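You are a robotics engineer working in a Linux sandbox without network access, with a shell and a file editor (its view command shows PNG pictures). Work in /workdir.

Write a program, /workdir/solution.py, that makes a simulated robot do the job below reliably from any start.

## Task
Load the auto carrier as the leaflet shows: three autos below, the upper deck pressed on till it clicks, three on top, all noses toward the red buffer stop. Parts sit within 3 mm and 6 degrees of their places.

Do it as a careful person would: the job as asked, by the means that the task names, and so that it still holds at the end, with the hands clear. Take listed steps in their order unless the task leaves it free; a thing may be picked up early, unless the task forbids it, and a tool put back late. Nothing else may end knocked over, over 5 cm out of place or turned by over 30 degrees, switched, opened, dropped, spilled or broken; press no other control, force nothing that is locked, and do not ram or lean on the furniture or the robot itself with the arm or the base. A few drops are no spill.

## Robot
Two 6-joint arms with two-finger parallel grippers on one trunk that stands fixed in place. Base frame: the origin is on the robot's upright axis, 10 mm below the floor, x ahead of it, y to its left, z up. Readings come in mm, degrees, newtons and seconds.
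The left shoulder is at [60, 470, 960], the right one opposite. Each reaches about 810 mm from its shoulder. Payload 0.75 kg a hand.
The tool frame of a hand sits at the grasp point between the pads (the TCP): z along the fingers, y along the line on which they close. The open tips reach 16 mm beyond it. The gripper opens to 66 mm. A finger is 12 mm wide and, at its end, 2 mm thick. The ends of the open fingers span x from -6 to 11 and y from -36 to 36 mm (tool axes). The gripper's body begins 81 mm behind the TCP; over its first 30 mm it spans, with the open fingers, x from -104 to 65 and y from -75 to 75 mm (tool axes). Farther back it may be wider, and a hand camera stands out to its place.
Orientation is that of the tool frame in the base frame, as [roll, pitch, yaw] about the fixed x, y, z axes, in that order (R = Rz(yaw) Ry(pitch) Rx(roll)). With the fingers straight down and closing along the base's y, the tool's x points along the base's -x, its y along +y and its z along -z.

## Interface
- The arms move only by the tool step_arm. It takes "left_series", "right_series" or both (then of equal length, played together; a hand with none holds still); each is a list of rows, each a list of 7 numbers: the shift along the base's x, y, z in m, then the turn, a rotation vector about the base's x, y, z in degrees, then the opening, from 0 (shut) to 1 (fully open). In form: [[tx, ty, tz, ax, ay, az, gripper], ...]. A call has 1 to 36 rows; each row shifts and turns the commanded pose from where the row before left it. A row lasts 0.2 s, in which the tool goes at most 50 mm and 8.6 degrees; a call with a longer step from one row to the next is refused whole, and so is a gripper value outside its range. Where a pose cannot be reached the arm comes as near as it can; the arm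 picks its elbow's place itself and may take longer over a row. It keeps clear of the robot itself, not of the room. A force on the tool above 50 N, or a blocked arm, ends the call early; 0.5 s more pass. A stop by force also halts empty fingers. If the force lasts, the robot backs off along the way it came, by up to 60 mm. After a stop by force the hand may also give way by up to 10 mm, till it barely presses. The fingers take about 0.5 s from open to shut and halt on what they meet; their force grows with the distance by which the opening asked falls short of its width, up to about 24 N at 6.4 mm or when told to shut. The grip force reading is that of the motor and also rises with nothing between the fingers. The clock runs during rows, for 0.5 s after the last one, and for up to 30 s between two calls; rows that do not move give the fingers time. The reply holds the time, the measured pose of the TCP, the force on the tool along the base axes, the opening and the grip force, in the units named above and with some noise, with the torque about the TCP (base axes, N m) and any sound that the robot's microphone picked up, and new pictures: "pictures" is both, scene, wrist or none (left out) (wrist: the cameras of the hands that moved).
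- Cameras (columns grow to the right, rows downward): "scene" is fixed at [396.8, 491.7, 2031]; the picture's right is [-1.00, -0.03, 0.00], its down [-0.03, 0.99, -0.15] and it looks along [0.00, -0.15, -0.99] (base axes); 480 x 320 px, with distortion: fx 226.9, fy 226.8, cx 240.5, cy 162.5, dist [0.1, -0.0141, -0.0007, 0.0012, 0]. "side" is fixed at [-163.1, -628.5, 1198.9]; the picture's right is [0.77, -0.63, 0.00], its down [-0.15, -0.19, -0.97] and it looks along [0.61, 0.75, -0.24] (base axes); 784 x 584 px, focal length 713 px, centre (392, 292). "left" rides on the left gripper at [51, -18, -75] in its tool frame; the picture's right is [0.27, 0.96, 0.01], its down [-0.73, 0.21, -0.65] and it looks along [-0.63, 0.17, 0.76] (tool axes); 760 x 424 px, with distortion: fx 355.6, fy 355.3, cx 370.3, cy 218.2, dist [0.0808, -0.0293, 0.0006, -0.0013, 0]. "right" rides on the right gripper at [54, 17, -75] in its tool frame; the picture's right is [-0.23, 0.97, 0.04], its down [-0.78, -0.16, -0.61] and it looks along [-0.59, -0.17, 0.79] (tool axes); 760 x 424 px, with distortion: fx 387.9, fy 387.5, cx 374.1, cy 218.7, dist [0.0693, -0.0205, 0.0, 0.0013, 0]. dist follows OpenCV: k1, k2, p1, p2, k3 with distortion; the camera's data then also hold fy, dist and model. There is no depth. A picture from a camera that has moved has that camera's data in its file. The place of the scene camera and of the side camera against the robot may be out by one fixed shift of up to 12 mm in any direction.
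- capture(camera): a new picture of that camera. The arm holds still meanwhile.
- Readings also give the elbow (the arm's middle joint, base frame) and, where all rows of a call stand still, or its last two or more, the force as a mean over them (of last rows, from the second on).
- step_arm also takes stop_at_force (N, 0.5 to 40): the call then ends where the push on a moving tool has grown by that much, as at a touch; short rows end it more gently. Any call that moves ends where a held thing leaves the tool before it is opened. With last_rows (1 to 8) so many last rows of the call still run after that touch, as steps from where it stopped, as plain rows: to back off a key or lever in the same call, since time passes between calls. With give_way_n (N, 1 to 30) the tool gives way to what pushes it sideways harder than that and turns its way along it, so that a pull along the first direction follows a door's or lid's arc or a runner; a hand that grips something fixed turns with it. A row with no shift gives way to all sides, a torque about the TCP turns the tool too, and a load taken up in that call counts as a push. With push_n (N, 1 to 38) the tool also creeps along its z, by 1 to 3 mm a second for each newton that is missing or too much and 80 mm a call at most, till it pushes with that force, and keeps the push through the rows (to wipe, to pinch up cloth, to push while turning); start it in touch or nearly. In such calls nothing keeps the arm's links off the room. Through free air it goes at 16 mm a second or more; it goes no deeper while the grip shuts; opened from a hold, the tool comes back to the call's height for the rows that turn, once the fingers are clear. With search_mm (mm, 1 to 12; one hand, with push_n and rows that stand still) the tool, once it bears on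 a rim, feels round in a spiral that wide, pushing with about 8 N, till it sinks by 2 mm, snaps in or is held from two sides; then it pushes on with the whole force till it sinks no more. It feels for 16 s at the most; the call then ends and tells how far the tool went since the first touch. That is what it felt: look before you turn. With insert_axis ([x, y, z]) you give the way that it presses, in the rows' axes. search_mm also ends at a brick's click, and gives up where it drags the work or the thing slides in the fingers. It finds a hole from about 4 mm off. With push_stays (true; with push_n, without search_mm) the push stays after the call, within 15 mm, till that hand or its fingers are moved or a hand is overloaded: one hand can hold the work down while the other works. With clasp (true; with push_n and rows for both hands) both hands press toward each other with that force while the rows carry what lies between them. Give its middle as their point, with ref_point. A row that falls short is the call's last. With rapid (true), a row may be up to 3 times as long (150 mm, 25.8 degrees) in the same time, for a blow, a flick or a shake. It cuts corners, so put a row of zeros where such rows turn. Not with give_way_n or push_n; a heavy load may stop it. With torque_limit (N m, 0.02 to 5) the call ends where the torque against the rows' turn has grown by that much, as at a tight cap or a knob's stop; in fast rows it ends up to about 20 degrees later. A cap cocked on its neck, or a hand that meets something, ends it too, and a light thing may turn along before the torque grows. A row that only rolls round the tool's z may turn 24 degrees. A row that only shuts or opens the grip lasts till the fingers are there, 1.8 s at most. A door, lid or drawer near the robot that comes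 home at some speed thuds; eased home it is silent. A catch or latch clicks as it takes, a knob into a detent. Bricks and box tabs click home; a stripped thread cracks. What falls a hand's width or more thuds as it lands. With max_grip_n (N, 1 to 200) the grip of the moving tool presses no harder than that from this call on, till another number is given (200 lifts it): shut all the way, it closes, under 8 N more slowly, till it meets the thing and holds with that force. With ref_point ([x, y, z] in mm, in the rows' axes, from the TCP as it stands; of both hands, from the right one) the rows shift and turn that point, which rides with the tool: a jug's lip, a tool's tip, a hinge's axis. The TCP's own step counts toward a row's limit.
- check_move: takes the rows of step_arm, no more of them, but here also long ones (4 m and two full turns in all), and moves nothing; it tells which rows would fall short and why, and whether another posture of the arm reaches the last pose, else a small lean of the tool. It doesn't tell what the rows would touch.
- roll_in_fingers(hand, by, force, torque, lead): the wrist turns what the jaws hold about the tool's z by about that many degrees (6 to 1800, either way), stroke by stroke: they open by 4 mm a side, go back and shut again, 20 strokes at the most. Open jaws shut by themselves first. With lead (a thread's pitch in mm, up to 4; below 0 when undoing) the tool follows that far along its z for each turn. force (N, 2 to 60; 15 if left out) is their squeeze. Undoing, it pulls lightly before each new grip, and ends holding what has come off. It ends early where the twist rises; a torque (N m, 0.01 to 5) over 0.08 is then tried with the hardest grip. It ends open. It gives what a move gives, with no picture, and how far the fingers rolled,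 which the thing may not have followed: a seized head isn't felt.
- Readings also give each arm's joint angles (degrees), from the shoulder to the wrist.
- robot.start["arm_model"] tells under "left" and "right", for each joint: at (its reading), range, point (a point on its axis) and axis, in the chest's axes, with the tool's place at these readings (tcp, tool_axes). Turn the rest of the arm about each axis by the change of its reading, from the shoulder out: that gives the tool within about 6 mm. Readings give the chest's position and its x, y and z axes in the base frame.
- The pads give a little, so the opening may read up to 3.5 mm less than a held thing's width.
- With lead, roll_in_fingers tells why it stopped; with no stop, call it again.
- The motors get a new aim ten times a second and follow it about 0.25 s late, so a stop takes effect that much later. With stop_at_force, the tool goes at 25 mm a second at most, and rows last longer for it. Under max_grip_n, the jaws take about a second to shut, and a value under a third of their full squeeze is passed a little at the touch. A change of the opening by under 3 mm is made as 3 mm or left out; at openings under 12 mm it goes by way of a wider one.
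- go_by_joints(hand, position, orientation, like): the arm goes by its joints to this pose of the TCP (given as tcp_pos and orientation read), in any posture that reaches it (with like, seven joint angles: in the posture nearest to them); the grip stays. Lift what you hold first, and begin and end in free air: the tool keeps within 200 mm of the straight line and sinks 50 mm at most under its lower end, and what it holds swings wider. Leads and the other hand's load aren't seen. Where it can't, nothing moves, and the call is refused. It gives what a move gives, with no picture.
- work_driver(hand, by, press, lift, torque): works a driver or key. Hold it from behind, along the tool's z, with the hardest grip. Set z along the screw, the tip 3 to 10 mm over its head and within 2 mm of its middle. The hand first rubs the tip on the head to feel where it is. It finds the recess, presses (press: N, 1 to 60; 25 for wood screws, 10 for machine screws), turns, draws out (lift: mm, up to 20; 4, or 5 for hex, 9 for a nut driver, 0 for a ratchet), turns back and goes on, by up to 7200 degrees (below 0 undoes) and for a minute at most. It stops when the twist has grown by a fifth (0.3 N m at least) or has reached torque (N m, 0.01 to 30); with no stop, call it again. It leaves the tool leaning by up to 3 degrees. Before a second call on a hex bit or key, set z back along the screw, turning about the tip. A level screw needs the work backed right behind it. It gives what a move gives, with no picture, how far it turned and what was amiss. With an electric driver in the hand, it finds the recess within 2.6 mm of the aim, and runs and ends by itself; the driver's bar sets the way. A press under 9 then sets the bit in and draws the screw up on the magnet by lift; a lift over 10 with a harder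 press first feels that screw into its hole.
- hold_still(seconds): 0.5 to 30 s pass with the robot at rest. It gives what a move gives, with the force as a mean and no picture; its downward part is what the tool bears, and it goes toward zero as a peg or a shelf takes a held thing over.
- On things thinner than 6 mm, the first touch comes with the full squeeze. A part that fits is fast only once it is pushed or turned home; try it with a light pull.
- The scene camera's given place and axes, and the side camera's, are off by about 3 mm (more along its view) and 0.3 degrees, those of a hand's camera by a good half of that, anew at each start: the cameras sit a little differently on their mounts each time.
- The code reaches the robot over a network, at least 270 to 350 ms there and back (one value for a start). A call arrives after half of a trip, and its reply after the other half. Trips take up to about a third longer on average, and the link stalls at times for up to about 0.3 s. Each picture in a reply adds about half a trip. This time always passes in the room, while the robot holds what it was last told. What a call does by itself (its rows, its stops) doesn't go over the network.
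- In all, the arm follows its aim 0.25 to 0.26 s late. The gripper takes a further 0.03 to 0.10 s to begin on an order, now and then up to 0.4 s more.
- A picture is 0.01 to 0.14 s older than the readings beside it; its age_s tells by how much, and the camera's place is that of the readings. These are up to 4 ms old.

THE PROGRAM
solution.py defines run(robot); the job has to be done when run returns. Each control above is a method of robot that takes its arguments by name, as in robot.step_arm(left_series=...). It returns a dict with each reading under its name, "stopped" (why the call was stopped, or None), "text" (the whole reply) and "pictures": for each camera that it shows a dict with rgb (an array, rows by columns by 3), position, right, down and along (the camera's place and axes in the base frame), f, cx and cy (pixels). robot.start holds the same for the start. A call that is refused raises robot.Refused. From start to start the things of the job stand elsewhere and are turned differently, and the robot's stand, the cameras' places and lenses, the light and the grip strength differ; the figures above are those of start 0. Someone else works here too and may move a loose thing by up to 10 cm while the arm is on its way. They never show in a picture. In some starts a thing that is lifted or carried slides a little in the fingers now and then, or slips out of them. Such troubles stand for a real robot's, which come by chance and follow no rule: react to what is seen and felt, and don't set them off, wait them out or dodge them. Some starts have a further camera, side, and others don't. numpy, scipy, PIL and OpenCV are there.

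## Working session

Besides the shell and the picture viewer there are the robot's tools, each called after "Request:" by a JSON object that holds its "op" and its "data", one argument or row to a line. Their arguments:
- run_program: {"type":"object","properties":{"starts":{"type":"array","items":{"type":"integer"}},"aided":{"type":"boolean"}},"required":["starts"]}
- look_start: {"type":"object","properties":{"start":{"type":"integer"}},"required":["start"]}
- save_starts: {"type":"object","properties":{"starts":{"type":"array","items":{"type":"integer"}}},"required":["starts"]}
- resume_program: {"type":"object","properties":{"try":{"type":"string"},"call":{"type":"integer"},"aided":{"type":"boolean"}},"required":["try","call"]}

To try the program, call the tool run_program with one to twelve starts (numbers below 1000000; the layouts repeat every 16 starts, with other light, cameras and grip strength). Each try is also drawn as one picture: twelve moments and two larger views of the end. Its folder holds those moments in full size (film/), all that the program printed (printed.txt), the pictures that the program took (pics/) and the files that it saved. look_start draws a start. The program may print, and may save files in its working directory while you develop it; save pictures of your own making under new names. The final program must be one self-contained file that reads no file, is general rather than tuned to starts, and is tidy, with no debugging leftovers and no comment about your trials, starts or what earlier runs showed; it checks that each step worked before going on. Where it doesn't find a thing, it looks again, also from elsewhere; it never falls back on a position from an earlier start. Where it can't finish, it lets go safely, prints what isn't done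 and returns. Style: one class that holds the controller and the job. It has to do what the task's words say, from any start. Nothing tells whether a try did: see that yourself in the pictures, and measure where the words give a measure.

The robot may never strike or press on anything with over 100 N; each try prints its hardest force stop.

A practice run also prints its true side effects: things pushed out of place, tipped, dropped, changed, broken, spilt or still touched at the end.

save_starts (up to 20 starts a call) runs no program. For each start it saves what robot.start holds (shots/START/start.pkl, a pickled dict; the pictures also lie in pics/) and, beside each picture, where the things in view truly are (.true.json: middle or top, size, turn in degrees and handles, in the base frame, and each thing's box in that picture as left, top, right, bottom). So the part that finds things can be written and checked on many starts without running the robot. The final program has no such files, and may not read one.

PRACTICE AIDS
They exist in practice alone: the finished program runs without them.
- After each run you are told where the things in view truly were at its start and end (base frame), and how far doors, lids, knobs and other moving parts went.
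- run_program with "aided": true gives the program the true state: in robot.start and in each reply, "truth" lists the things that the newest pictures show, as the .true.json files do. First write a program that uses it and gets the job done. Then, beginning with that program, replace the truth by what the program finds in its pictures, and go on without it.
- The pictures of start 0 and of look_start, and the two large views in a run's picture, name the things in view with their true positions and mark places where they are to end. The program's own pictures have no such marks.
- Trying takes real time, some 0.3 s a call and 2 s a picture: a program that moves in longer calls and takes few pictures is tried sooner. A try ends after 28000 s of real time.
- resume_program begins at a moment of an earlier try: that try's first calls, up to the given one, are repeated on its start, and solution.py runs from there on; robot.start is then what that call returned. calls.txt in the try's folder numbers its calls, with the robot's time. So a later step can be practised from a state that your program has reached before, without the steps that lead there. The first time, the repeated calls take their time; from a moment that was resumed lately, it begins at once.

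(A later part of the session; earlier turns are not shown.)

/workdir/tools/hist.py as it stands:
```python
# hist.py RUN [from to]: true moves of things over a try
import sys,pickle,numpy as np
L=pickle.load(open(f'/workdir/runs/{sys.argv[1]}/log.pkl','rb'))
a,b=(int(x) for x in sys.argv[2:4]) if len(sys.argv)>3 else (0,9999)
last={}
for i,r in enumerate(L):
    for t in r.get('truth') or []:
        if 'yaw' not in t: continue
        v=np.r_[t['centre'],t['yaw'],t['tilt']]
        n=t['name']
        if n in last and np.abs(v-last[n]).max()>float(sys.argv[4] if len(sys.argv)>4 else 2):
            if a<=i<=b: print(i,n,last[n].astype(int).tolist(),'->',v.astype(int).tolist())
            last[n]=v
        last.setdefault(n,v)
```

```bash
cd /workdir && sed -n 790,1119p dev/job.py
```

```text
        self.set_opening(arm, 0)
        note("gripped", arm.width, job.width, tips(inv(arm.hold)))  #DEV
        if not -6 < arm.width - job.width < 1 + 3 * bool(job.side):
            self.set_opening(arm, min(max(arm.width + 8, job.opening), OPEN))
            raise RuntimeError(f"the fingers missed the {title(name)}")
        arm.held, arm.job = name, job
        self.loaded.discard(name)
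        if arm.other.held:
            self.relax(arm.other)
            self.let_go(arm.other)
            self.park(arm.other)

    def check_hold(self, view):
        """Measure how the part sits in the fingers. That it has slid is believed only of a much better fit."""
        arm = view.arm
        T = true_camera(arm, view.joints)[1] @ arm.hold
        doubt, trust = ((3, 1, 0.4, 0.6, 0.6, 2), 1.5) if arm.held in AUTOS else ((3, 1, 2, 3, 5, 2), 1.1)
        fits = [self.match(view, arm.held, T, doubt, view.clear, 3)]
        fits[0].merit *= trust
        if fits[0].score * trust < 0.4:
            fits += [self.match(view, arm.held, T @ pose((x, 0, z), (0, pitch, 0)), (5, 1, 3, 3, 8, 2), view.clear, 5)
                     for x, z, pitch in product((-8, 0, 8), (0, -3), (-12, 0, 12))]
        found = max(fits, key=lambda found: found.merit)
        view.fits.append((arm.held, found.pose))  #DEV
        change = inv(T) @ self.in_base(view, found.pose)
        note("  hold", len(fits), "%.2f %.2f %d" % (found.share, found.paint, found.count), twist(change))  #DEV
        if found.score > 0.2:
            arm.hold, T = arm.hold @ change, T @ change
        self.put(arm.held, T)

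    def let_go(self, arm):
        """Release the held part where it is, and draw the fingers clear of it."""
        arm.held = None
        self.set_opening(arm, arm.job.width + 9)
        T = self.tool(arm)
        way = (0, 0, 1) - T[2, 1] * T[:3, 1]
        self.drive(arm, raised(arm, shift(*32 * way / max(way[2], 0.3)) @ T, 0), pace=10)

    def lower(self, arm):
        """Lower the held part till it is felt to rest, and release it."""
        top = self.tool(arm)
        height = apply(top @ arm.hold, self.scale * BODIES[arm.held].spots)[:, 2].min() - self.table
        for depth in np.arange(height + 3, 6, -6)[::-1]:
            self.drive(arm, shift(z=-depth) @ top, pace=4, free=False)
            if gap(top, self.tool(arm))[2] > 2.2 - depth:
                break
        self.relax(arm)
        self.let_go(arm)

    def set_down(self, arm, spot):
        """Put the held part on the table or the board."""
        name = arm.held
        self.travel(arm, shift(z=29) @ spot @ inv(arm.hold))
        self.check_hold(self.snap(arm))
        self.drive(arm, shift(z=10) @ spot @ inv(arm.hold))
        self.lower(arm)
        if arm.job.side:
            self.forget(name)

    def lay_aside(self, arm):
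        """Put the held part on a free spot, or else back where it was taken."""
        for limit, (_, spot) in product((8, 30), self.free_spots(arm, arm.held)):
            for job in self.plan(arm, arm.held, self.takes(arm, arm.held), [spot], limit):
                return self.set_down(arm, job.poses[1])
        return self.set_down(arm, arm.job.poses[0])

    def hold_out(self, arm, spot):
        """Bring the held part to a pose in the air."""
        self.travel(arm, spot @ inv(arm.hold))
        self.check_hold(self.snap(arm))
        self.drive(arm, spot @ inv(arm.hold))

    def follow(self, view, name):
        """A part's pose by a picture that may show too little of it for a fit. Its paints must then be in place."""
        T = self.sight(view, name)
        if T is None:
            T = self.things[name].pose
            if agreement(view, BODIES[name], self.in_view(view, T), self.unhidden(view, name, T)) < 0.34:
                self.forget(name)
                raise RuntimeError(f"the {name} is not where it was")
        return T

    def inspect(self, name, taken):
        """A close picture of a part that has been touched, in which it is found again."""
        view = self.look(self.left, self.spots(name), 165 if name in AUTOS else 220, taken)
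        if self.sight(view, name, 130) is None:
            self.forget(name)
            raise RuntimeError(f"the {title(name)} is not where it was put")
        return view

    def place(self, arm, hover):
        """Release the held part at a pose just above its seat, which is given in the frame of its base."""
        name, base = arm.held, self.base(arm.held)
        sink = 1.8 if name in AUTOS else 0.5

        def above(B, height):
            return shift(z=height) @ B @ hover @ inv(arm.hold)

        def miss(B):
            ends = np.array([(side * (17 if name in AUTOS else 108) * self.scale, 0, 0) for side in (1, -1)])
            off = apply(inv(B @ hover) @ self.tool(arm) @ arm.hold, ends) - ends
            note("  miss", off.ravel())  #DEV
            return np.abs(off[:, :2]).max(0)

        self.placed.append(name)
        B = self.things[base].pose
        if name in AUTOS:
            self.travel(arm, raised(arm, above(B, 27), 0))
            view = self.snap(arm)
        else:
            asides = [(z / 50 + abs(y) / 80, above(B, z) @ shift(x, y))
                      for x, y, z in product((0, -30), (-90, -65, 65, 90), (37, 60, 90))]
            view = self.vantage(arm, self.spots(base), [aside for aside in asides if akin(arm, aside[1], above(B, 0))])
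        self.check_hold(view)
        B = self.follow(view, base)
        if name == "deck":
            # Too little of the carrier shows beside the deck for this picture to tell its heading.
            swivel = gap(self.things[base].pose, B)[5]
            B = B @ turn(z=np.clip(swivel, -0.3, 0.3) - swivel)
        self.drive(arm, above(B, 25), above(B, 10))
        for attempt in range(8):
            if not self.settle(arm, above(B, 4.5 - sink), (1, 0.6, 1.5, 1, 1, 0.6)):
                raise RuntimeError(f"something keeps the {title(name)} from its seat")
            view = self.snap(arm)
            self.check_hold(view)
            B = self.follow(view, base) if name in AUTOS else B
            tolerance = np.multiply((1.6 if name in AUTOS else 1.2, 1), 1 + attempt / 8)
            if np.all(miss(B) < tolerance) or attempt == 7:
                self.drive(arm, above(B, -sink), pace=4, free=False)
                if np.all(miss(B) < tolerance) or self.clicked and name == "deck":
                    break
                if name == "deck" and miss(B).max() > 3.5:
                    self.nudge(base)
                    raise RuntimeError("the deck has dragged on the carrier")
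        self.let_go(arm)
        self.nudge(base)

    def press_deck(self):
        """Push on the middle of the deck with shut fingers."""
        arm, deck = self.left, self.things["deck"].pose
        ways = [Record(cost=(lean / 3) ** 2, grip=hand_pose((0, 0, DECK_FLOOR * self.scale), flip, lean),
                       side=0, lift=0, opening=0, poses=[]) for flip in (0, 180) for lean in range(-15, 16, 5)]
        for way in self.plan(arm, "deck", ways, [deck])[:1]:
            self.travel(arm, raised(arm, shift(z=45) @ deck @ way.grip, 0))
            touch = self.follow(self.snap(arm), "deck") @ way.grip
            arm.opening = 0
            self.drive(arm, shift(z=20) @ touch, pace=8)
            if not self.settle(arm, shift(z=7) @ touch, (3, 2, 3, 3, 3, 3)):
                raise RuntimeError("something keeps the fingers from the deck")
            self.push(arm)
            self.draw_back(arm, shift(z=30) @ touch)

    def push(self, arm):
        """Push along the fingers, harder and harder, till something clicks.

        The command sinks into the work by about 1 mm a newton. The rows undo the swerve that this gives the wrist.
        """
        T, J = forward(arm, arm.joints)
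        swerve = J[:, 3:] @ np.linalg.solve(J, np.r_[T[:3, 2], 0, 0, 0])[3:]
        for force, deeper in zip(PUSHES, np.diff(PUSHES, prepend=-7)):
            arm.command = moved(arm.command @ shift(z=deeper), -deeper * swerve)
            self.send(arm, [np.zeros(6)] * 4 + [-deeper * swerve / 5] * 5 + [np.zeros(6)] * 3, push_n=force)
            note("push", force, gap(T, forward(arm, arm.joints)[0]), swerve)  #DEV
            if self.clicked:
                break

    def draw_back(self, arm, goal):
        """Leave what the tool has pressed on, for a goal above it, however deep the command has sunk."""
        for _ in range(5):
            doubt_play(arm)
            self.drive(arm, goal, pace=8)
            if gap(goal, self.tool(arm))[2] > -6:
                return
        raise RuntimeError(f"the {arm.hand} hand does not come free")

    # ------------------------------------------------------------- steps

    def stray(self, name):
        """By how many tolerances a part is off its seat; at least two while it has not been seen there.

        The tolerances lie well within the job's, and widen a little for a part that was placed again.
        """
        thing, target = self.things[name], self.things[self.base(name)].pose @ self.seat(name)
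        if self.holder(name):
            return np.inf
        if name in AUTOS:
            body, tolerance = shift(z=6), (2.6, 2.6, 12, 7, 4, 2.7)
        else:
            body, tolerance = shift(z=DECK_FLOOR), (3.3, 3.3, 3, 6, 1.3, 0.75)
            target = facing(target, thing.pose) @ shift(z=UNPRESSED)
        T, target = thing.pose @ body, target @ body
        off = twist(inv(target) @ (slid(T, thing.sightings[-1].eye, target[2, 3]) if thing.sightings else T))
        off[2] = T[2, 3] - target[2, 3]
        if norm(off[:3]) < 30 and thing.sightings: note("seated?", name, off)  #DEV
        leeway = min(0.92 + 0.08 * self.placed.count(name), 1.3)
        return max(norm(off / tolerance) / leeway, 0 if thing.sightings else 2)

    def seated(self, name):
        """Whether a part is in its seat. While that is in doubt, pictures from other sides decide."""
        views = []
        while 1 < (stray := self.stray(name)) < 5 and len(views) < 3:
            view = self.inspect(name, views)
            if name in AUTOS:
                self.follow(view, self.base(name))
        return stray <= 1

    def advance(self, name):
        """Take a part one stage nearer to its seat. The left arm loads; the right one brings things to it.

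        A part that has just been brought is loaded from where it is, even if that is awkward.
        Before the deck goes on, and after a placing was broken off, the autos already on the base must be in place.
        """
        (left, right), base = self.arms, self.base(name)
        B = self.things[base].pose
        target = B @ self.seat(name) @ shift(z=HOVER)
        if not self.holder(name):
            self.fence_clutter(name)
        takes = {arm.hand: self.takes(arm, name) for arm in self.arms}
        helper = min(self.arms, key=lambda arm: (not arm.held, takes[arm.hand][0].cost if takes[arm.hand] else np.inf))
        relayed = name in AUTOS or self.side(name)
        direct, detour = [], []
        if not self.side(name) and right.held not in AUTOS:
            direct = self.plan(left, name, takes["left"], [target] if name in AUTOS else [target, target @ turn(z=180)])
        if not direct or direct[0].cost > 6 and not (left.held or right.held or name == self.brought):
            if not relayed:
                helper, detour = right, [] if left.held else self.plan_handover()
            elif not direct or helper is right:
                detour = self.plan_relay(helper, name, target)
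        if not direct + detour:
            if not self.holder(name):
                self.forget(name)
            raise RuntimeError(f"there is no way to take the {title(name)}")
        arm, job = (helper, detour[0]) if detour else (left, direct[0])
        to_check = [auto for auto in self.order if auto in self.riders(base, B)] if arm.held or name == "deck" else []
        if not arm.held:
            self.pick(arm, name, job)
        if detour:
            (self.set_down if relayed else self.hold_out)(arm, job.poses[1])
            self.brought = name
        elif all(auto in self.things and self.seated(auto) for auto in to_check):
            self.place(arm, inv(B) @ job.poses[1])
        else:
            self.lay_aside(arm)
            self.load_level(to_check)

    def attempt(self, step, *arguments):
        """What a step reports, or None if it meets with a setback."""
        try:
            return step(*arguments)
        except (*TROUBLES, self.robot.Refused) as setback:
            note("SETBACK", setback if isinstance(setback, RuntimeError) else traceback.format_exc())  #DEV
            print(f"Setback: {setback}.")
            self.upset = True
            self.setbacks += 1
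            self.brought = None
            return None

    def persist(self, step, tries, failure):
        """Repeat a step till it reports that its aim is reached."""
        for _ in range(tries):
            keep(self)  #DEV
            if self.attempt(step):
                self.setbacks = 0
                return
        raise TimeoutError(failure)

    def load(self, name):
        """Bring a part into its seat, from wherever it is."""
        def step():
            self.locate(self.base(name))
            self.locate(name)
            return name == "deck" and self.clicked or self.seated(name) or self.advance(name)

        self.persist(step, 14, f"the {title(name)} could not be put in its place")
        self.loaded.add(name)

    def load_level(self, names):
        """Load these autos, and see that all of them are still in their bays."""
        for _ in range(6):
            for name in names:
                self.load(name)
            if all(self.things[name].sightings for name in names):
                return
        raise TimeoutError(f"the autos do not stay in their bays on the {self.base(names[0])}")

    def fit_deck(self):
        """Set the deck into its sockets and press it home. From then on the carrier goes where the deck goes."""
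        def step():
            self.load("deck")
            self.loaded.remove("deck")
            self.press_deck()
            self.put("deck", self.things["deck"].pose, NUDGED if self.clicked else (5,) * 6)
            self.inspect("deck", [])
            if not self.clicked:
                self.advance("deck")
            return self.clicked

        self.clicked = False
        self.persist(step, 5, "the deck does not click into place")
        self.loaded.add("carrier")
        self.put("deck", facing(self.things["deck"].pose, self.things["carrier"].pose), (2, 2, 2, 1, 1, 1))

    def work(self):
        steps = ["the autos below", "the upper deck", "the autos on top"]
        try:
            self.order = self.read_leaflet()
            self.persist(self.survey_table, 3, "not all parts were found")
            self.load_level(self.order[:3])
            steps.pop(0)
            self.fit_deck()
            steps.pop(0)
            self.load_level(self.order[3:])
            print("The carrier is loaded.")
        except (*TROUBLES, TimeoutError, self.robot.Refused) as failure:
            note(traceback.format_exc())  #DEV
            print(f"Stopped, as {failure}. Not done: {', '.join(steps)}.")
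        for arm in self.arms:
            self.withdraw(arm)

    def withdraw(self, arm):
        """Put down whatever the hand still holds, and take it clear."""
        for put_down in (self.lay_aside, self.lower):
            if arm.held:
                self.attempt(put_down, arm)
        self.attempt(self.open_wide, arm)
        self.attempt(self.park, arm)


def run(robot):
    AutoLoader(robot).work()
```

```bash
cd /workdir && ls runs | awk -F_ '{print $1}' | uniq -c | tail -20; ls runs/039_* | head -30; for d in runs/039_*; do grep -nE "see (carrier|deck) 1 " $d/notes.txt | awk -v d=$d '{print d, $0}' ; done | head -20
```

```text
      8 018
     12 019
     12 020
      4 021
      4 022
     12 023
     12 024
      6 025
      4 026
     12 027
      4 029
      1 030
     12 031
      1 032
      1 033
      1 034
      4 035
      1 036
     12 037
     12 039
runs/039_start126:
calls.txt
dbg.pkl
film
film.png
log.pkl
notes.txt
pics
printed.txt
solution.py

runs/039_start127:
calls.txt
dbg.pkl
film
film.png
log.pkl
notes.txt
pics
printed.txt
solution.py

runs/039_start128:
calls.txt
dbg.pkl
film
film.png
log.pkl
notes.txt
pics
runs/039_start126 70:32   see carrier 1 0.72 0.84 347 [-2.04 -0.48  2.67  0.81  0.5   0.22] 
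runs/039_start126 72:32   see carrier 1 0.65 0.83 594 [ 2.78  2.18 -1.42  1.22  0.15  0.15] 
runs/039_start126 75:32   see carrier 1 0.65 0.82 591 [ 1.4   1.36 -1.35  4.44 -0.57  0.34] 
runs/039_start126 76:32   see carrier 1 0.64 0.77 568 [ 0.74  1.62 -0.53 -0.69  0.51  0.14] 
runs/039_start126 79:32   see carrier 1 0.53 0.71 186 [ 0.48 -0.83  0.53 -0.27 -0.4  -0.35] 
runs/039_start126 80:32   see carrier 1 0.66 0.74 216 [ 1.13 -2.06  0.43 -1.17 -0.1  -0.48] 
runs/039_start126 92:43   see carrier 1 0.62 0.71 121 [-0.64  1.36 -1.39 -0.04 -0.18 -0.01] 
runs/039_start126 98:48   see carrier 1 0.57 0.70 114 [ 0.23  0.02 -1.53 -0.07 -0.06 -0.19] 
runs/039_start126 105:53   see carrier 1 0.44 0.79 199 [-0.67 -0.01  1.42  0.22  0.38 -0.06] 
runs/039_start126 146:82   see carrier 1 0.59 0.60 172 [ 1.13  0.58 -1.15  0.03 -0.27 -0.03] 
runs/039_start126 150:85   see carrier 1 0.52 0.60 99 [ 0.59  0.33 -0.43 -0.03 -0.11 -0.03] 
runs/039_start126 157:90   see carrier 1 0.40 0.71 228 [-0.23 -0.23  1.14 -0.03 -0.79  0.07] 
runs/039_start126 194:122   see carrier 1 0.50 0.56 128 [ 0.6   0.97 -0.27 -0.31  0.28 -0.  ] 
runs/039_start126 200:127   see carrier 1 0.56 0.55 120 [ 0.23  0.44 -0.35 -0.38  0.36 -0.11] 
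runs/039_start126 207:132   see carrier 1 0.40 0.60 189 [ 0.18 -0.3   0.16  0.91 -0.53  0.36] 
runs/039_start126 211:134   see carrier 1 0.33 0.70 107 [-0.16 -0.23  0.29  0.38  0.15 -0.41] 
runs/039_start126 215:136   see carrier 1 0.32 0.63 125 [ 0.7   0.25  1.09  0.4  -0.28 -0.12] 
runs/039_start126 233:150   see deck 1 0.95 0.77 666 [-1.17 -0.86  0.35  0.32  0.04  0.13] 
runs/039_start126 235:152   see deck 1 0.93 0.65 616 [-0.07 -0.12 -0.14 -0.08  0.11 -0.01] 
runs/039_start126 246:162   see carrier 1 0.57 0.65 109 [ 1.72  0.64 -0.31 -0.72 -0.17 -0.11] 
```

```bash
cd /workdir && cat dev/vision.py | sed -n 1,281p
```

```text
from geom import *
# ---- BEGIN
# ---------------------------------------------------------------- shapes

PAINT = {
    "red": (140, 30, 22), "orange": (180, 90, 22), "yellow": (180, 142, 26),
    "teal": (32, 98, 90), "blue": (32, 54, 115), "white": (180, 172, 156),
    "glass": (26, 29, 30), "tyre": (20, 18, 16), "load bed": (98, 66, 36),
    "chock": (145, 112, 28), "floor": (84, 75, 64), "sill": (140, 133, 123),
    "oxide": (72, 28, 20), "buffer": (110, 21, 16), "plinth": (50, 30, 20),
}


def slab(x, y, half_length, half_width, bottom, top):
    """The corners of an upright box."""
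    return [(x + a * half_length, y + b * half_width, z) for a in (1, -1) for b in (1, -1) for z in (bottom, top)]


def across(*points):
    """These corners together with their mirror images on the other flank."""
    return [(x, side * y, z) for x, y, z in points for side in (1, -1)]


def shape(solids):
    """A body made of convex solids, each given as (paint, corners)."""
    planes, first, spots, ways = [], [], [], []
    for _, corners in solids:
        hull = ConvexHull(corners)
        first.append(len(planes))
        planes.extend(np.unique(hull.equations.round(5), axis=0))
        for i, k in np.ndindex(hull.neighbors.shape):
            j = hull.neighbors[i, k]
            if i < j and hull.equations[i, :3] @ hull.equations[j, :3] < 0.999:
                a, b = hull.points[np.delete(hull.simplices[i], k)]
                length = norm(b - a)
                count = int(min(length / 1.4, 4 * np.sqrt(length)))
                spots += [a + (b - a) * (n + 0.5) / count for n in range(count)]
                ways += [(b - a) / length] * count
    return Record(solids=[np.array(c, float) for _, c in solids],
                  paints=np.array([list(PAINT).index(p) for p, _ in solids]),
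                  planes=np.array(planes), first=np.array(first),
                  spots=np.array(spots), ways=np.array(ways))


def lying(body, side):
    """A body's pose, rolled over by the angle side, in a level frame on the ground under its middle."""
    _, y, z = apply(turn(x=side), body.spots).T
    return shift(0, -(y.min() + y.max()) / 2, -z.min() if side else 0) @ turn(x=side)


def cast(body, eye, rays):
    """For each ray from the eye: where it meets the body (in ray lengths) and on which paint."""
    room = -(body.planes[:, :3] @ eye + body.planes[:, 3]).astype(np.float32)
    slope = body.planes[:, :3].astype(np.float32) @ rays.T.astype(np.float32)
    reach = room[:, None] / (slope + 1e-12)
    depth, paint = np.full(len(rays), np.inf), np.full(len(rays), -1)
    for a, b, colour in zip(body.first, [*body.first[1:], None], body.paints):
        enter = np.where(slope[a:b] < 0, reach[a:b], -np.inf).max(0)
        leave = np.where(slope[a:b] < 0, np.inf, reach[a:b]).min(0)
        hit = (enter < leave) & (enter < depth) & (enter > 0)
        depth[hit], paint[hit] = enter[hit], colour
    return depth, paint


# -------------------------------------------------------------- pictures

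def tone(rgb):
    """Colours as two hue axes and a damped brightness, so that shade changes them little."""
    rgb = np.asarray(rgb, np.float32)
    light = norm(rgb)[..., None] + 25
    hues = np.float32([[1.3, -1.3, 0], [0.55, 0.55, -1.1]])
    return np.concatenate([np.log(rgb + light / 5 + 8) @ hues.T, 0.33 * np.log(light)], -1)


TONES = tone(list(PAINT.values()))
STRESS = np.float32([1, 1, 1.7])


def likeness(tones, paint):
    """How much these tones look like a paint, from 0 to 1. Strong and dark hues vary the most."""
    aim = TONES[paint]
    spread = 0.13 + 0.2 * norm(aim[:2]) + max(1.6 - aim[2], 0)
    return np.exp(-0.5 * np.square((tones - aim) / np.float32([spread, spread, 0.14])).sum(-1))


def develop(picture):
    """A picture freed of lens distortion, with its lens matrix."""
    K = np.array([[picture["f"], 0, picture["cx"] - 0.5],
                  [0, picture.get("fy", picture["f"]), picture["cy"] - 0.5], [0, 0, 1]])
    rgb = np.asarray(picture["rgb"], np.float32)
    size = rgb.shape[1::-1]
    lens = np.array(picture.get("dist", np.zeros(5)), float)
    u, v = cv2.initUndistortRectifyMap(K, lens, None, K, size, cv2.CV_32F)
    rgb = cv2.remap(rgb, u, v, cv2.INTER_LINEAR, borderMode=cv2.BORDER_REPLICATE)
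    clear = (u > 1) & (v > 1) & (u < size[0] - 2) & (v < size[1] - 2)
    return Record(rgb=rgb, smooth=cv2.GaussianBlur(rgb, (3, 3), 0.7), K=K, clear=clear.astype(np.uint8))


def project(view, points):
    """Pixels of points that are given in the camera's frame."""
    p = points @ view.K.T
    return p[..., :2] / np.maximum(p[..., 2:], 1.0)


def sample(image, pixels):
    """The image's values at these pixels (rows by columns by 2); zero outside it."""
    return cv2.remap(image, pixels.astype(np.float32), None, cv2.INTER_LINEAR)


def outline(view, body, T, margin=0):
    """The mask of the pixels that a body covers."""
    mask = np.zeros(view.clear.shape, np.uint8)
    for corners in body.solids:
        pixels = np.clip(project(view, apply(T, corners)), -2e4, 2e4)
        cv2.fillConvexPoly(mask, cv2.convexHull(pixels.round().astype(np.int32)), 1)
    return cv2.dilate(mask, np.ones((2 * margin + 1,) * 2, np.uint8))


def showing(view, body, T):
    """What part of a body lies in the picture and is not hidden by the fingers."""
    return sample(view.clear, project(view, apply(T, body.spots))[None]).mean()


def visible_edges(view, body, T, clear):
    """The body's edge points at which one paint meets another, or the background, in this view."""
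    spots = apply(T, body.spots)
    keep = (spots[:, 2] > 10) & (sample(clear, project(view, spots)[None])[0] > 0)
    spots, ways = body.spots[keep], body.ways[keep]
    eye = inv(T)[:3, 3]
    rays = spots - eye
    aside = np.cross(rays, ways)
    facing = norm(aside) / norm(rays)
    aside *= (0.6 / view.K[0, 0] / np.maximum(facing, 1e-6))[:, None]
    depth, paint = cast(body, eye, np.r_[rays - aside, rays + aside])
    depth, paint = depth.reshape(2, -1), paint.reshape(2, -1)
    behind = (1 - depth.min(0)) * norm(rays)
    good = (paint[0] != paint[1]) & (np.abs(behind) < 2.0) & (facing > 0.25)
    return Record(spots=spots[good], ways=ways[good], paints=paint[:, good])


def edge_matches(view, edges, T, clear, reach):
    """Across each edge point: where the picture has edges, and how well their colours suit it."""
    spots = apply(T, edges.spots)
    pixels = project(view, spots)
    along = project(view, apply(T, edges.spots + edges.ways)) - pixels
    weight = np.minimum(norm(along) / 2, 1)
    along /= norm(along)[:, None]
    normal = np.c_[-along[:, 1], along[:, 0]]
    steps = np.arange(-reach - 2, reach + 2.1, 0.5)
    lines = pixels[:, None] + steps[:, None] * normal[:, None]
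    rgb = sum(sample(view.rgb, lines + k * along[:, None]) for k in (-1.2, 0, 1.2)) / 3
    seen = sample(clear, lines) > 0
    slope = norm(rgb[:, 4:] + rgb[:, 3:-1] - rgb[:, 1:-3] - rgb[:, :-4])
    low, mid, high = slope[:, 1:-3], slope[:, 2:-2], slope[:, 3:-1]
    peak = (mid > low) & (mid >= high) & (mid > 10) & seen[:, :-8] & seen[:, 8:]
    offset = steps[4:-4] + 0.25 * (high - low) / np.maximum(2 * mid - low - high, 1e-3) * peak
    tones = tone(rgb)
    known = edges.paints >= 0
    apart = norm(tones - TONES[edges.paints][:, :, None])
    both = known.all(0)
    apart = np.where(both[:, None], apart, np.minimum(apart, 1.0) * known[:, :, None])
    contrast = np.where(both, norm(TONES[edges.paints[0]] - TONES[edges.paints[1]]), 0.25)
    side = (apart[0] - apart[1]) / contrast[:, None]
    sharp = mid / np.maximum(cv2.dilate(slope, np.ones((1, 9)))[:, 2:-2], 1)
    suit = np.clip(side[:, 8:] - side[:, :-8], 0, 1) * peak * sharp
    pull = normal @ view.K[:2, :2] / spots[:, 2:]
    pull = np.c_[pull, -(pull * spots[:, :2]).sum(1) / spots[:, 2]] @ T[:3, :3]
    jacobian = np.c_[pull, np.radians(np.cross(edges.spots, pull))]
    return Record(offset=offset, suit=suit, weight=weight, jacobian=jacobian)


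def fit(view, body, guess, doubt, clear, reaches):
    """Lay a body's edges on the picture's, near a guessed pose in the camera's frame.

    doubt gives how far off the guess may be, along and about the body's axes. The result has
    the pose, the share of the visible edges that were met, and the information on the pose.
    """
    T, prior = guess, np.diag(1 / np.square(doubt, dtype=float))
    for reach in reaches:
        edges = visible_edges(view, body, T, clear)
        if len(edges.spots) < 12:
            return Record(pose=T, share=0.0, count=0, info=np.zeros((6, 6)))
        match = edge_matches(view, edges, T, clear, reach)
        J, drift, step = match.jacobian, twist(inv(guess) @ T), np.zeros(6)
        for width in np.geomspace(reach / 2, max(reach / 6, 0.6), 8):
            miss = match.offset - (J @ step)[:, None]
            votes = match.suit ** 2 * np.exp(-0.5 * (miss / width) ** 2)
            total = votes.sum(1)
            aim = (votes * match.offset).sum(1) / (total + 1e-9)
            weight = match.weight * total / (total + 0.15) / (1 + width ** 2)
            info = J.T @ (J * weight[:, None])
            step = np.linalg.solve(info + prior, J.T @ (weight * aim) - prior @ drift)
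        T = T @ pose(step[:3], step[3:])
    miss = match.offset - (J @ step)[:, None]
    met = (np.minimum(2 * match.suit, 1) * np.exp(-0.5 * miss ** 2)).max(1)
    return Record(pose=T, share=np.average(met, weights=match.weight), count=met @ match.weight, info=info)


def rays_through(view, T, columns, rows):
    """The eye and the rays through these pixels, in the frame of a body at pose T."""
    return inv(T)[:3, 3], np.c_[columns, rows, np.ones(len(rows))] @ inv(view.K).T @ T[:3, :3]


def agreement(view, body, T, clear):
    """How well the picture has the body's paints where they belong, from 0 to 1. Its first paint counts most."""
    rows, columns = np.nonzero(outline(view, body, T) & clear)
    if len(rows) < 50:
        return 0.0
    some = np.random.default_rng(0).integers(len(rows), size=600)
    paints = cast(body, *rays_through(view, T, columns[some], rows[some]))[1]
    tones, paints = tone(view.smooth[rows[some], columns[some]])[paints >= 0], paints[paints >= 0]
    if not len(paints):
        return 0.0
    tones -= np.clip(np.median(tones - TONES[paints], 0), (-0.06, -0.12, -0.25), (0.06, 0.12, 0.1))
    kinds, counts = np.unique(paints, return_counts=True)
    likes = np.array([likeness(tones[paints == paint], paint).mean() for paint in kinds])
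    counts[kinds == body.paints[0]] += len(paints) // 3
    return np.prod((likes + 0.02) ** (counts / counts.sum()))


def camouflage(view, body, T):
    """How much the picture has the body's first paint all around it as well, from 0 to 1."""
    ring = (outline(view, body, T, 9) - outline(view, body, T, 3)) & view.clear
    return likeness(tone(view.smooth[ring > 0]), body.paints[0]).sum() / (ring.sum() + 1)


def plan_view(view, centre, radius, cell):
    """A square grid of points in a level plane, and their pixels."""
    steps = np.arange(-radius, radius, cell)
    grid = centre + np.stack(np.meshgrid(steps, steps, [0]), -1)[:, :, 0]
    return grid, project(view, apply(inv(view.pose), grid))


def likely_poses(view, body, centre, radius, scale, count, side):
    """The poses around a centre at which the picture's paints and edges lie most as a body's do.

    The body stands upright, or lies rolled over by the angle side.
    """
    half = np.abs(body.spots).max(0)
    cell, pitch = (1.8, 12) if half[0] < 60 else (3.0, 3)
    size = 2 * int(norm(half) / cell) + 3
    steps = (np.arange(2 * size) - size + 0.5) * cell / 2
    x, y = np.meshgrid(steps, steps)
    rest = lying(body, side)
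    near = np.abs(y) < norm(half[1:])
    depth, paints = cast(body, apply(inv(rest), (0, 0, 1e4)),
                         np.c_[x[near], y[near], np.full(near.sum(), -1e4)] @ rest[:3, :3])
    top = scale * 1e4 * (1 - np.percentile(depth[paints >= 0], 30))
    grid, pixels = plan_view(view, centre + (0, 0, top), radius, scale * cell / 2)
    tones, seen = tone(sample(view.smooth, pixels)), cv2.erode(sample(view.clear, pixels), np.ones((3, 3)))
    kinds, counts = np.unique(paints[paints >= 0], return_counts=True)
    stencils = np.zeros((*x.shape, len(kinds)), np.float32)
    stencils[near] = paints[:, None] == kinds
    likes = np.dstack([likeness(tones, paint) - 0.25 for paint in kinds])
    layers = cv2.split(halved(np.dstack([likes, grain(tones * STRESS * 14)]) * seen[..., None]))
    yaws, scores = np.arange(0, 360, pitch), []
    for yaw in yaws:
        turned = cv2.warpAffine(stencils, cv2.getRotationMatrix2D((size - 0.5,) * 2, -float(yaw), 1), x.shape)
        lines = grain(3 * turned)
        pattern = halved(np.dstack([turned / np.sqrt(counts) / np.sqrt(counts).sum(),
                                    0.4 * lines / np.square(lines).sum()]))
        scores.append(sum(cv2.filter2D(layer, -1, part, borderType=cv2.BORDER_CONSTANT)
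                          for layer, part in zip(layers, cv2.split(pattern))))
    score, best, places = np.max(scores, 0), np.argmax(scores, 0), halved(grid) - (0, 0, top)
    poses, least = [], max(0.5 * score.max(), 0.05)
    while len(poses) < count and score.max() > least:
        at = np.unravel_index(score.argmax(), score.shape)
        poses.append(pose(places[at], (0, 0, yaws[best[at]])) @ scaled(rest, scale))
        score[norm(places - places[at]) < 15] = 0
    return poses


def grain(image):
    """Where an image has edges, the cosine and sine of twice their direction."""
    x, y = np.atleast_3d(cv2.Sobel(image, -1, 1, 0) / 4, cv2.Sobel(image, -1, 0, 1) / 4)
    field = np.dstack([(x * x - y * y).sum(2), 2 * (x * y).sum(2)]) / (1 + (x * x + y * y).sum(2, keepdims=True))
    return cv2.GaussianBlur(field, (0, 0), 0.8)


def halved(image):
    return cv2.resize(image, None, fx=0.5, fy=0.5, interpolation=cv2.INTER_AREA)
```

```bash
cd /workdir && for d in runs/0{18,19,20,21,22,23,25,26,29,35,39}_*; do [ -f $d/notes.txt ] && grep -E "see (carrier|deck) 1 " $d/notes.txt | awk -v d=$d '{s=$5*$6*($7>50?1:$7/50)+0.07; if (s<0.27) print d, s, $0}' ; done | cut -c1-150 | head -80
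```

```text
runs/018_start33 0.1448 299   see deck 1 0.17 0.44 57 [ 0.97 -0.83  0.21 -0.04  0.32 -1.81] 
runs/018_start37 0.253168 309   see deck 1 0.48 0.53 36 [ 0.43 -0.55  0.05 -0.07  0.22 -0.02] 
runs/018_start39 0.24226 152   see carrier 1 0.29 0.66 45 [ 0.13 -0.02 -0.77  0.48 -1.38  0.04] 
runs/018_start39 0.1954 285   see deck 1 0.60 0.55 19 [-0.09 -0.74 -0.    0.06  0.06  0.25] 
runs/018_start39 0.22275 328   see deck 1 0.47 0.65 25 [ 0.   -0.38 -0.16  0.37  0.19  0.12] 
runs/019_start45 0.225664 78   see carrier 1 0.36 0.46 47 [-0.07  0.04 -0.32  0.06 -0.08  0.02] 
runs/019_start45 0.215824 114   see carrier 1 0.31 0.48 49 [-0.03 -0.48  0.12  0.2  -0.13 -0.05] 
runs/019_start45 0.1948 118   see carrier 1 0.32 0.50 39 [-0.02 -0.35  0.03 -0.02 -0.01 -0.02] 
runs/019_start45 0.214 230   see deck 1 0.36 0.50 40 [ 1.38 -0.41  0.02 -0.41 -0.12  0.13] 
runs/019_start45 0.209564 322   see deck 1 0.37 0.46 41 [-0.   -0.22  0.6  -0.04 -0.12  0.09] 
runs/019_start45 0.256912 361   see deck 1 0.59 0.48 33 [-0.5   0.64 -0.73  0.09  0.36 -0.46] 
runs/019_start47 0.26551 280   see deck 1 0.49 0.57 35 [-0.89 -0.67 -0.04 -0.07 -0.1   0.17] 
runs/019_start49 0.177844 205   see deck 1 0.57 0.43 22 [ 0.58 -0.96  0.19 -0.01 -0.13 -0.45] 
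runs/019_start51 0.25 24   see carrier 1 0.30 0.60 103 [ 7.81  2.07 -4.48 -1.46  6.13 -2.4 ] 
runs/019_start53 0.070324 166   see carrier 1 0.02 0.27 3 [ 1.1  -1.16  0.35 -0.35 -0.5   0.29] 
runs/019_start53 0.070288 183   see carrier 1 0.02 0.24 3 [-0.01 -0.08 -0.05 -0.02  0.02 -0.14] 
runs/019_start54 0.187 28   see deck 1 0.26 0.45 61 [ 1.13  6.84  0.64  2.16 -3.26  0.77] 
runs/020_start55 0.2688 238   see deck 1 0.40 0.71 35 [-0.2   0.62 -0.81 -0.18  0.13  0.14] 
runs/020_start55 0.2205 252   see deck 1 0.35 0.50 43 [ 0.63 -0.15  0.3   0.   -0.09  0.08] 
runs/020_start61 0.2464 116   see carrier 1 0.36 0.49 85 [-0.46  0.17 -0.6  -0.61  0.23  0.04] 
runs/020_start61 0.223 120   see carrier 1 0.30 0.51 58 [-0.62  0.19 -0.34 -0.08 -0.14  0.04] 
runs/020_start61 0.2366 125   see carrier 1 0.34 0.49 69 [-0.38  0.43 -0.39 -0.23 -0.03 -0.06] 
runs/020_start61 0.2298 129   see carrier 1 0.34 0.47 68 [-0.61  0.51 -0.48 -0.27 -0.05 -0.05] 
runs/021_start57 0.225 64   see carrier 1 0.31 0.50 218 [-0.08  0.62  0.3  -0.1  -0.04  0.12] 
runs/021_start57 0.2416 69   see carrier 1 0.26 0.66 102 [ 1.13 -1.4  -0.06 -0.26 -0.4   0.03] 
runs/021_start57 0.252 90   see carrier 1 0.35 0.52 257 [ 0.19  0.24  0.22 -0.13  0.02  0.03] 
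runs/021_start57 0.2652 130   see carrier 1 0.32 0.61 190 [ 0.51  1.41 -0.17  1.51 -2.92 -0.02] 
runs/021_start57 0.092848 159   see carrier 1 0.12 0.34 28 [-0.52 -0.15 -0.88 -0.33 -0.38 -0.46] 
runs/022_start57 0.2411 105   see carrier 1 0.29 0.59 153 [ 0.57  0.76 -0.01  0.24 -0.4   0.  ] 
runs/022_start57 0.1876 107   see carrier 1 0.24 0.49 185 [-0.38  1.76 -0.8   1.84 -1.66  0.39] 
runs/022_start60 0.2239 56   see carrier 1 0.27 0.57 249 [ 0.59  1.2   0.87  1.85 -0.02  0.2 ] 
runs/022_start60 0.186 86   see carrier 1 0.20 0.58 52 [ 1.66  1.75 -0.1   0.16 -0.02  0.03] 
runs/022_start60 0.2382 100   see carrier 1 0.29 0.58 144 [-0.45 -0.18 -0.08  1.86  1.75  0.23] 
runs/022_start60 0.1498 104   see carrier 1 0.19 0.42 129 [-0.67 -0.3   0.42 -1.05 -0.53  0.04] 
runs/022_start60 0.114352 115   see carrier 1 0.11 0.63 32 [ 1.12  0.12  1.09  0.77 -0.49  0.07] 
runs/022_start60 0.17868 120   see carrier 1 0.19 0.65 44 [ 0.38 -0.77  0.1  -0.2  -0.08  0.19] 
runs/022_start60 0.1878 125   see carrier 1 0.19 0.62 106 [ 2.78  1.07 -0.14  0.05 -0.08  2.58] 
runs/022_start61 0.122452 83   see carrier 1 0.18 0.31 47 [ 0.39  1.29 -0.44  0.15  0.05  0.02] 
runs/022_start61 0.2416 135   see carrier 1 0.33 0.52 66 [-0.17 -0.25 -0.31 -0.34  0.17 -0.  ] 
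runs/022_start61 0.2383 138   see carrier 1 0.33 0.51 67 [-0.41 -0.15 -0.47 -0.15 -0.12  0.  ] 
runs/022_start62 0.103 245   see deck 1 0.33 0.10 55 [ 0.65 -0.18  0.02 -0.01  0.05  0.03] 
runs/022_start62 0.1992 251   see deck 1 0.34 0.38 125 [-0.25  0.35 -0.32  0.13  0.29  0.08] 
runs/023_start70 0.1593 214   see deck 1 0.19 0.47 100 [-0.02 -0.83 -0.34  0.04  0.08  1.97] 
runs/023_start70 0.2175 216   see deck 1 0.25 0.59 118 [ 2.38 -4.63 -0.13  0.37  0.44  0.35] 
runs/023_start70 0.1996 218   see deck 1 0.24 0.54 109 [ 2.06 -2.81  0.77  0.53  0.4  -0.22] 
runs/023_start70 0.119896 229   see deck 1 0.18 0.63 22 [-0.39 -2.34 -0.04  0.19 -0.1  -0.21] 
runs/023_start70 0.07574 232   see deck 1 0.07 0.41 10 [-1.18 -0.83 -0.16 -0.05  0.12 -1.14] 
runs/023_start72 0.2672 25   see carrier 1 0.29 0.68 110 [ -1.98 -14.08   2.77  -0.44  -4.25   0.01] 
runs/023_start72 0.2614 102   see carrier 1 0.29 0.66 120 [-0.01  0.71  0.59 -0.05  0.16 -0.02] 
runs/023_start72 0.2287 141   see carrier 1 0.23 0.69 105 [-0.19  0.16 -0.69 -0.18 -2.52 -0.18] 
runs/023_start72 0.2614 145   see carrier 1 0.29 0.66 124 [ 0.12  1.45  0.77  0.09  0.2  -0.68] 
runs/023_start72 0.09516 200   see deck 1 0.20 0.37 17 [ 0.2   0.03 -0.02  0.    0.01 -0.26] 
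runs/023_start72 0.074144 203   see deck 1 0.08 0.37 7 [ 0.37 -1.33  0.24 -0.05  0.03 -0.23] 
runs/023_start74 0.2 8   see carrier 1 0.25 0.52 76 [559. 200. 853.] 
runs/023_start78 0.238 37   see carrier 1 0.40 0.70 30 [ 0.1   0.23 -0.33 -0.06 -0.1  -0.2 ] 
runs/023_start78 0.19996 225   see deck 1 0.76 0.45 19 [ 0.07  0.77  0.05 -0.04  0.02 -0.04] 
runs/023_start78 0.211414 228   see deck 1 0.49 0.39 37 [-0.3   0.9  -0.27 -0.04 -0.07  0.05] 
runs/023_start78 0.184144 235   see deck 1 0.48 0.41 29 [-0.43  0.26 -0.79  0.1  -0.39  0.16] 
runs/023_start78 0.245812 237   see deck 1 0.49 0.46 39 [-0.43  0.28 -0.87  0.11 -0.42  0.15] 
runs/025_start9 0.1981 23   see carrier 1 0.21 0.61 54 [-4.71 -7.93  2.17 -1.74 -1.17  5.46] 
runs/026_start9 0.1745 23   see carrier 1 0.19 0.55 50 [-4.25 -5.58  0.98 -1.67 -1.38  5.84] 
runs/029_start93 0.265 169   see carrier 1 0.30 0.65 156 [ 0.32 -0.28 -0.17  0.55  0.04  0.05] 
runs/035_start114 0.260076 167   see carrier 1 0.41 0.61 38 [-0.14  0.31 -0.22  0.13  0.02  0.03] 
runs/039_start131 0.1057 207   see deck 1 0.17 0.30 35 [ 2.    0.66  0.12 -0.02  0.01  0.65] 
runs/039_start136 0.072976 54   see carrier 1 0.04 0.31 12 [-1.02 -0.09 -0.04 -0.01 -0.02 -1.09] 
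runs/039_start136 0.07288 57   see carrier 1 0.04 0.40 9 [ 0.5   0.06 -0.02 -0.   -0.02 -0.38] 
runs/039_start136 0.08036 62   see carrier 1 0.04 0.35 37 [-0.03 -0.82  0.01 -0.01 -0.03  0.45] 
```

```bash
cd /workdir && awk '$1>=40 && $1<=62' runs/039_start136/notes.txt | cut -c1-170; python3 tools/hist.py 039_start136 38 62 2>&1 | head -20
```

```text
40 drive right 3 [332.95 -23.43 826.71] err [ 0.16  0.05  0.4  -0.06  0.04 -0.11]
41 drive right 2 [332.95 -23.43 820.71] err [ 0.67  1.02  2.97  0.25 -0.05 -0.17]
44 drive right 4 [333.29 -22.11 855.84] err [ 0.11 -0.5  -0.31 -0.09  0.04 -0.23]
44 pick left red 1.40 side 0 roll (0, 0) [0.   0.   3.66] lean 15.00 36
45 drive right 21 [ 292.82 -318.97 1056.1 ] err [ 0.27  0.78 -0.67  0.11 -0.06 -0.2 ]
46 drive left 22 [333.6   -9.36 868.5 ] err [ 0.05  3.42 -3.19  0.19  0.21  0.01]
47   see red 2 0.82 0.72 290 [ 4.49  2.21  0.32 -0.03 -0.48 -0.72] 
48 drive left 2 [338.05  -7.1  845.83] err [ 1.62  2.31 -1.4  -0.06  0.12  0.12]
49   see red 2 0.81 0.64 277 [-0.07 -0.26  0.09 -0.39  0.88  0.17] 
50 drive left 2 [338.23  -7.34 829.86] err [-0.02  0.58 -1.08 -0.09  0.19 -0.06]
51 drive left 1 [338.23  -7.34 823.86] err [ 0.17  1.29 -0.97  0.31  0.19 -0.06]
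52 gripped 22.00 23.34 [1.37 0.   2.65]
53 drive left 13 [397.34  86.25 892.16] err [-1.   -0.82  3.21 -0.14 -0.05  0.1 ]
54   hold 1 0.70 0.47 205 [ 0.19  0.07 -0.13  0.37 -0.03  0.02]
54   see carrier 1 0.04 0.31 12 [-1.02 -0.09 -0.04 -0.01 -0.02 -1.09] 
55 drive left 3 [397.32  86.07 875.29] err [-0.04  0.08 -0.42  0.01 -0.05 -0.09]
56 drive left 1 [397.32  86.07 867.99] err [-0.16  0.23  0.41  0.02 -0.06 -0.09]
57   hold 1 0.73 0.48 212 [ 0.01  0.04 -0.08  0.2  -0.01 -0.02]
57   see carrier 1 0.04 0.40 9 [ 0.5   0.06 -0.02 -0.   -0.02 -0.38] 
57   miss [0.1  0.2  2.99 0.1  0.25 2.97]
58 drive left 2 [397.3   86.06 863.56] err [-0.05 -0.03 -0.05  0.01  0.14 -0.11]
58   miss [-0.02  0.08 -1.84 -0.02  0.15 -1.86]
60 drive left 4 [397.14  86.1  895.52] err [ 1.19  1.2  -0.13  0.1  -0.16  0.54]
61 drive left 6 [405.44  67.16 931.48] err [-1.07  0.35  2.14 -0.26  0.02  0.29]
62   see red 8 0.87 0.70 302 [  6.29  12.32 -39.37  -0.35  -0.29  19.73] 
62   see carrier 1 0.04 0.35 37 [-0.03 -0.82  0.01 -0.01 -0.03  0.45] 
62 SETBACK the carrier is not where it was
62 PRINT Setback: the carrier is not where it was.
39 red model coupe [338, -18, 845, 90, 1] -> [340, -16, 827, 90, 1]
40 red model coupe [340, -16, 827, 90, 1] -> [341, -15, 818, 90, 1]
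41 red model coupe [341, -15, 818, 90, 1] -> [341, -14, 815, 89, 1]
46 auto carrier [393, 156, 827, 97, 0] -> [451, 202, 827, 96, 0]
47 auto carrier [451, 202, 827, 96, 0] -> [457, 205, 827, 96, 0]
53 red model coupe [341, -14, 815, 89, 1] -> [399, 78, 888, 97, 0]
55 red model coupe [399, 78, 888, 97, 0] -> [400, 79, 867, 97, 1]
56 red model coupe [400, 79, 867, 97, 1] -> [400, 79, 860, 97, 1]
58 red model coupe [400, 79, 860, 97, 1] -> [400, 79, 856, 97, 1]
59 red model coupe [400, 79, 856, 97, 1] -> [407, 93, 815, 117, 0]
```

```bash
cd /workdir && awk '$1>=200 && $1<=212' runs/039_start131/notes.txt | cut -c1-170; echo; awk '$1>=196 && $1<=210' runs/023_start72/notes.txt | cut -c1-170; echo;  awk '$1>=226 && $1<=236' runs/023_start70/notes.txt | cut -c1-170
```

```text
200 drive left 1 [492.21 356.09 873.52] err [ 0.83 -0.39  0.44  0.06 -0.31 -0.16]
201 drive left 1 [492.21 356.09 873.52] err [-0.27 -0.91  0.37 -0.26  0.12  0.22]
202   hold 1 0.73 0.49 127 [ 0.79  0.01  1.1  -0.45 -0.73 -0.35]
202   see deck 1 0.73 0.59 51 [-0.08 -0.44 -0.35 -0.01 -0.04 -0.02] 
202   miss [ 1.28 -0.53  4.57  1.28 -0.48  3.92]
203 drive left 2 [491.91 356.19 867.71] err [ 0.6   1.33  0.56 -0.09 -0.29 -0.04]
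203   miss [-1.08  0.93 -1.23 -1.08  0.95 -1.32]
205 drive left 4 [491.52 357.35 900.57] err [ 0.15  0.35 -0.01 -0.06 -0.22 -0.02]
206 drive left 9 [497.12 343.75 937.84] err [-0.94  0.06  0.23  0.01 -0.24  0.19]
207   see blue 11 0.92 0.80 199 [-3.77 -1.37 -1.21  1.32 -6.42  2.55] 
207   see deck 1 0.17 0.30 35 [ 2.    0.66  0.12 -0.02  0.01  0.65] 
207 SETBACK the deck is not where it was
207 PRINT Setback: the deck is not where it was.
208 drive left 11 [ 441.09  268.08 1077.49] err [-0.11  1.59 -0.03 -0.07 -0.07  0.47]
209   see deck 69 0.90 0.80 422 [508. 284. 828.] 
209 seated? blue [-0.21  1.46  0.35 10.12 -0.72  1.26]
210 drive left 7 [478.42 347.21 936.53] err [ 1.25  0.05  3.92 -0.3  -0.56  0.24]
211   see blue 2 0.80 0.77 163 [ 1.99  0.27 -3.36  0.37 -2.59  0.02] 
211   see deck 1 0.85 0.76 293 [ 0.37 -0.09 -0.31  0.2  -0.01  0.03] 
211 seated? blue [-0.43  1.45 -0.87 10.75 -0.68  1.26]
212 drive left 14 [471.95 342.24 933.36] err [ 0.85 -0.12 -0.63 -0.41  0.1   0.41]

196 drive left 1 [ 349.57 -116.06  829.94] err [-0.78 -0.01 -2.19  0.13  0.11  0.03]
197 drive left 1 [ 349.57 -116.06  829.94] err [-0.37 -0.91  0.71 -0.13 -0.03 -0.56]
198 gripped 21.90 23.39 [-0.72  0.01  5.21]
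199 drive left 20 [403.62  84.5  917.34] err [-1.7  -0.56  3.03 -0.19 -0.17 -0.1 ]
200   hold 19 0.61 0.43 108 [-2.07  0.22  0.88 -0.29  0.79 -0.89]
200   see deck 1 0.20 0.37 17 [ 0.2   0.03 -0.02  0.    0.01 -0.26] 
201 drive left 3 [403.63  86.32 899.55] err [-0.82 -0.85  0.78 -0.23  0.01  0.09]
202 drive left 1 [403.63  86.32 892.25] err [-0.46  0.12  0.29 -0.21  0.01 -0.22]
203   hold 19 0.50 0.42 89 [ 0.01  0.18  0.11 -0.1   0.07 -0.66]
203   see deck 1 0.08 0.37 7 [ 0.37 -1.33  0.24 -0.05  0.03 -0.23] 
203 SETBACK the deck is not where it was
203 PRINT Setback: the deck is not where it was.
204 drive left 14 [304.35 372.47 981.28] err [ 0.77 -1.53  0.55 -0.04 -0.38  0.06]
205   see deck 69 0.82 0.74 441 [392. 155. 839.] 
206 drive left 15 [400.35  82.95 914.1 ] err [-2.56  2.35  2.24  0.03 -0.35 -0.57]
207   hold 19 0.59 0.42 105 [ 0.45 -0.12  0.18  0.09 -0.08  0.53]
207   see deck 1 0.87 0.72 80 [-0.88 -0.36  0.93 -0.36 -0.17  0.11] 
208 drive left 3 [399.66  82.3  898.34] err [ 0.55  0.68 -0.13  0.28 -0.12  0.13]
209 drive left 1 [399.66  82.3  891.04] err [ 0.5   0.44  0.09  0.31 -0.21  0.06]
210   hold 19 0.58 0.41 103 [-0.09  0.19 -0.    0.16  0.09 -0.6 ]
210   see deck 1 0.75 0.47 68 [-0.22  0.07  0.45 -0.07 -0.09  0.15] 
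210   miss [ 0.39 -0.44  2.24  0.39 -0.08  2.26]

226 drive left 1 [423.02 367.28 874.63] err [ 0.71 -0.04  1.41 -0.24 -0.25 -0.12]
227 gripped 19.10 20.57 [-0.64  0.05  5.41]
228 drive left 21 [421.06 371.51 905.54] err [-1.15  0.41  0.38  0.13  0.19  0.24]
229   hold 1 0.77 0.82 211 [-1.11 -0.07  0.04  1.14  0.11 -0.21]
229   see deck 1 0.18 0.63 22 [-0.39 -2.34 -0.04  0.19 -0.1  -0.21] 
230 drive left 3 [420.33 370.61 888.48] err [ 0.62  0.94 -0.3  -0.03  0.1   0.19]
231 drive left 1 [420.33 370.61 881.18] err [-0.32  0.02 -0.47  0.13  0.2  -0.07]
232   hold 1 0.78 0.83 213 [ 0.06  0.1   0.15  0.51 -0.01 -0.05]
232   see deck 1 0.07 0.41 10 [-1.18 -0.83 -0.16 -0.05  0.12 -1.14] 
232   miss [ 0.77 -0.34  2.25  0.77 -0.28  2.12]
233 drive left 2 [420.41 370.57 876.53] err [-1.31  0.28  1.19 -0.09  0.33 -0.1 ]
233   miss [ 1.15 -0.92 -0.48  1.15 -0.86 -0.66]
235 drive left 4 [418.8  371.05 909.72] err [-0.7  -0.17 -0.55  0.01  0.07  0.12]
236 drive left 4 [414.28 357.07 944.85] err [-1.02  0.98 -3.95 -0.01  0.42 -0.27]
```

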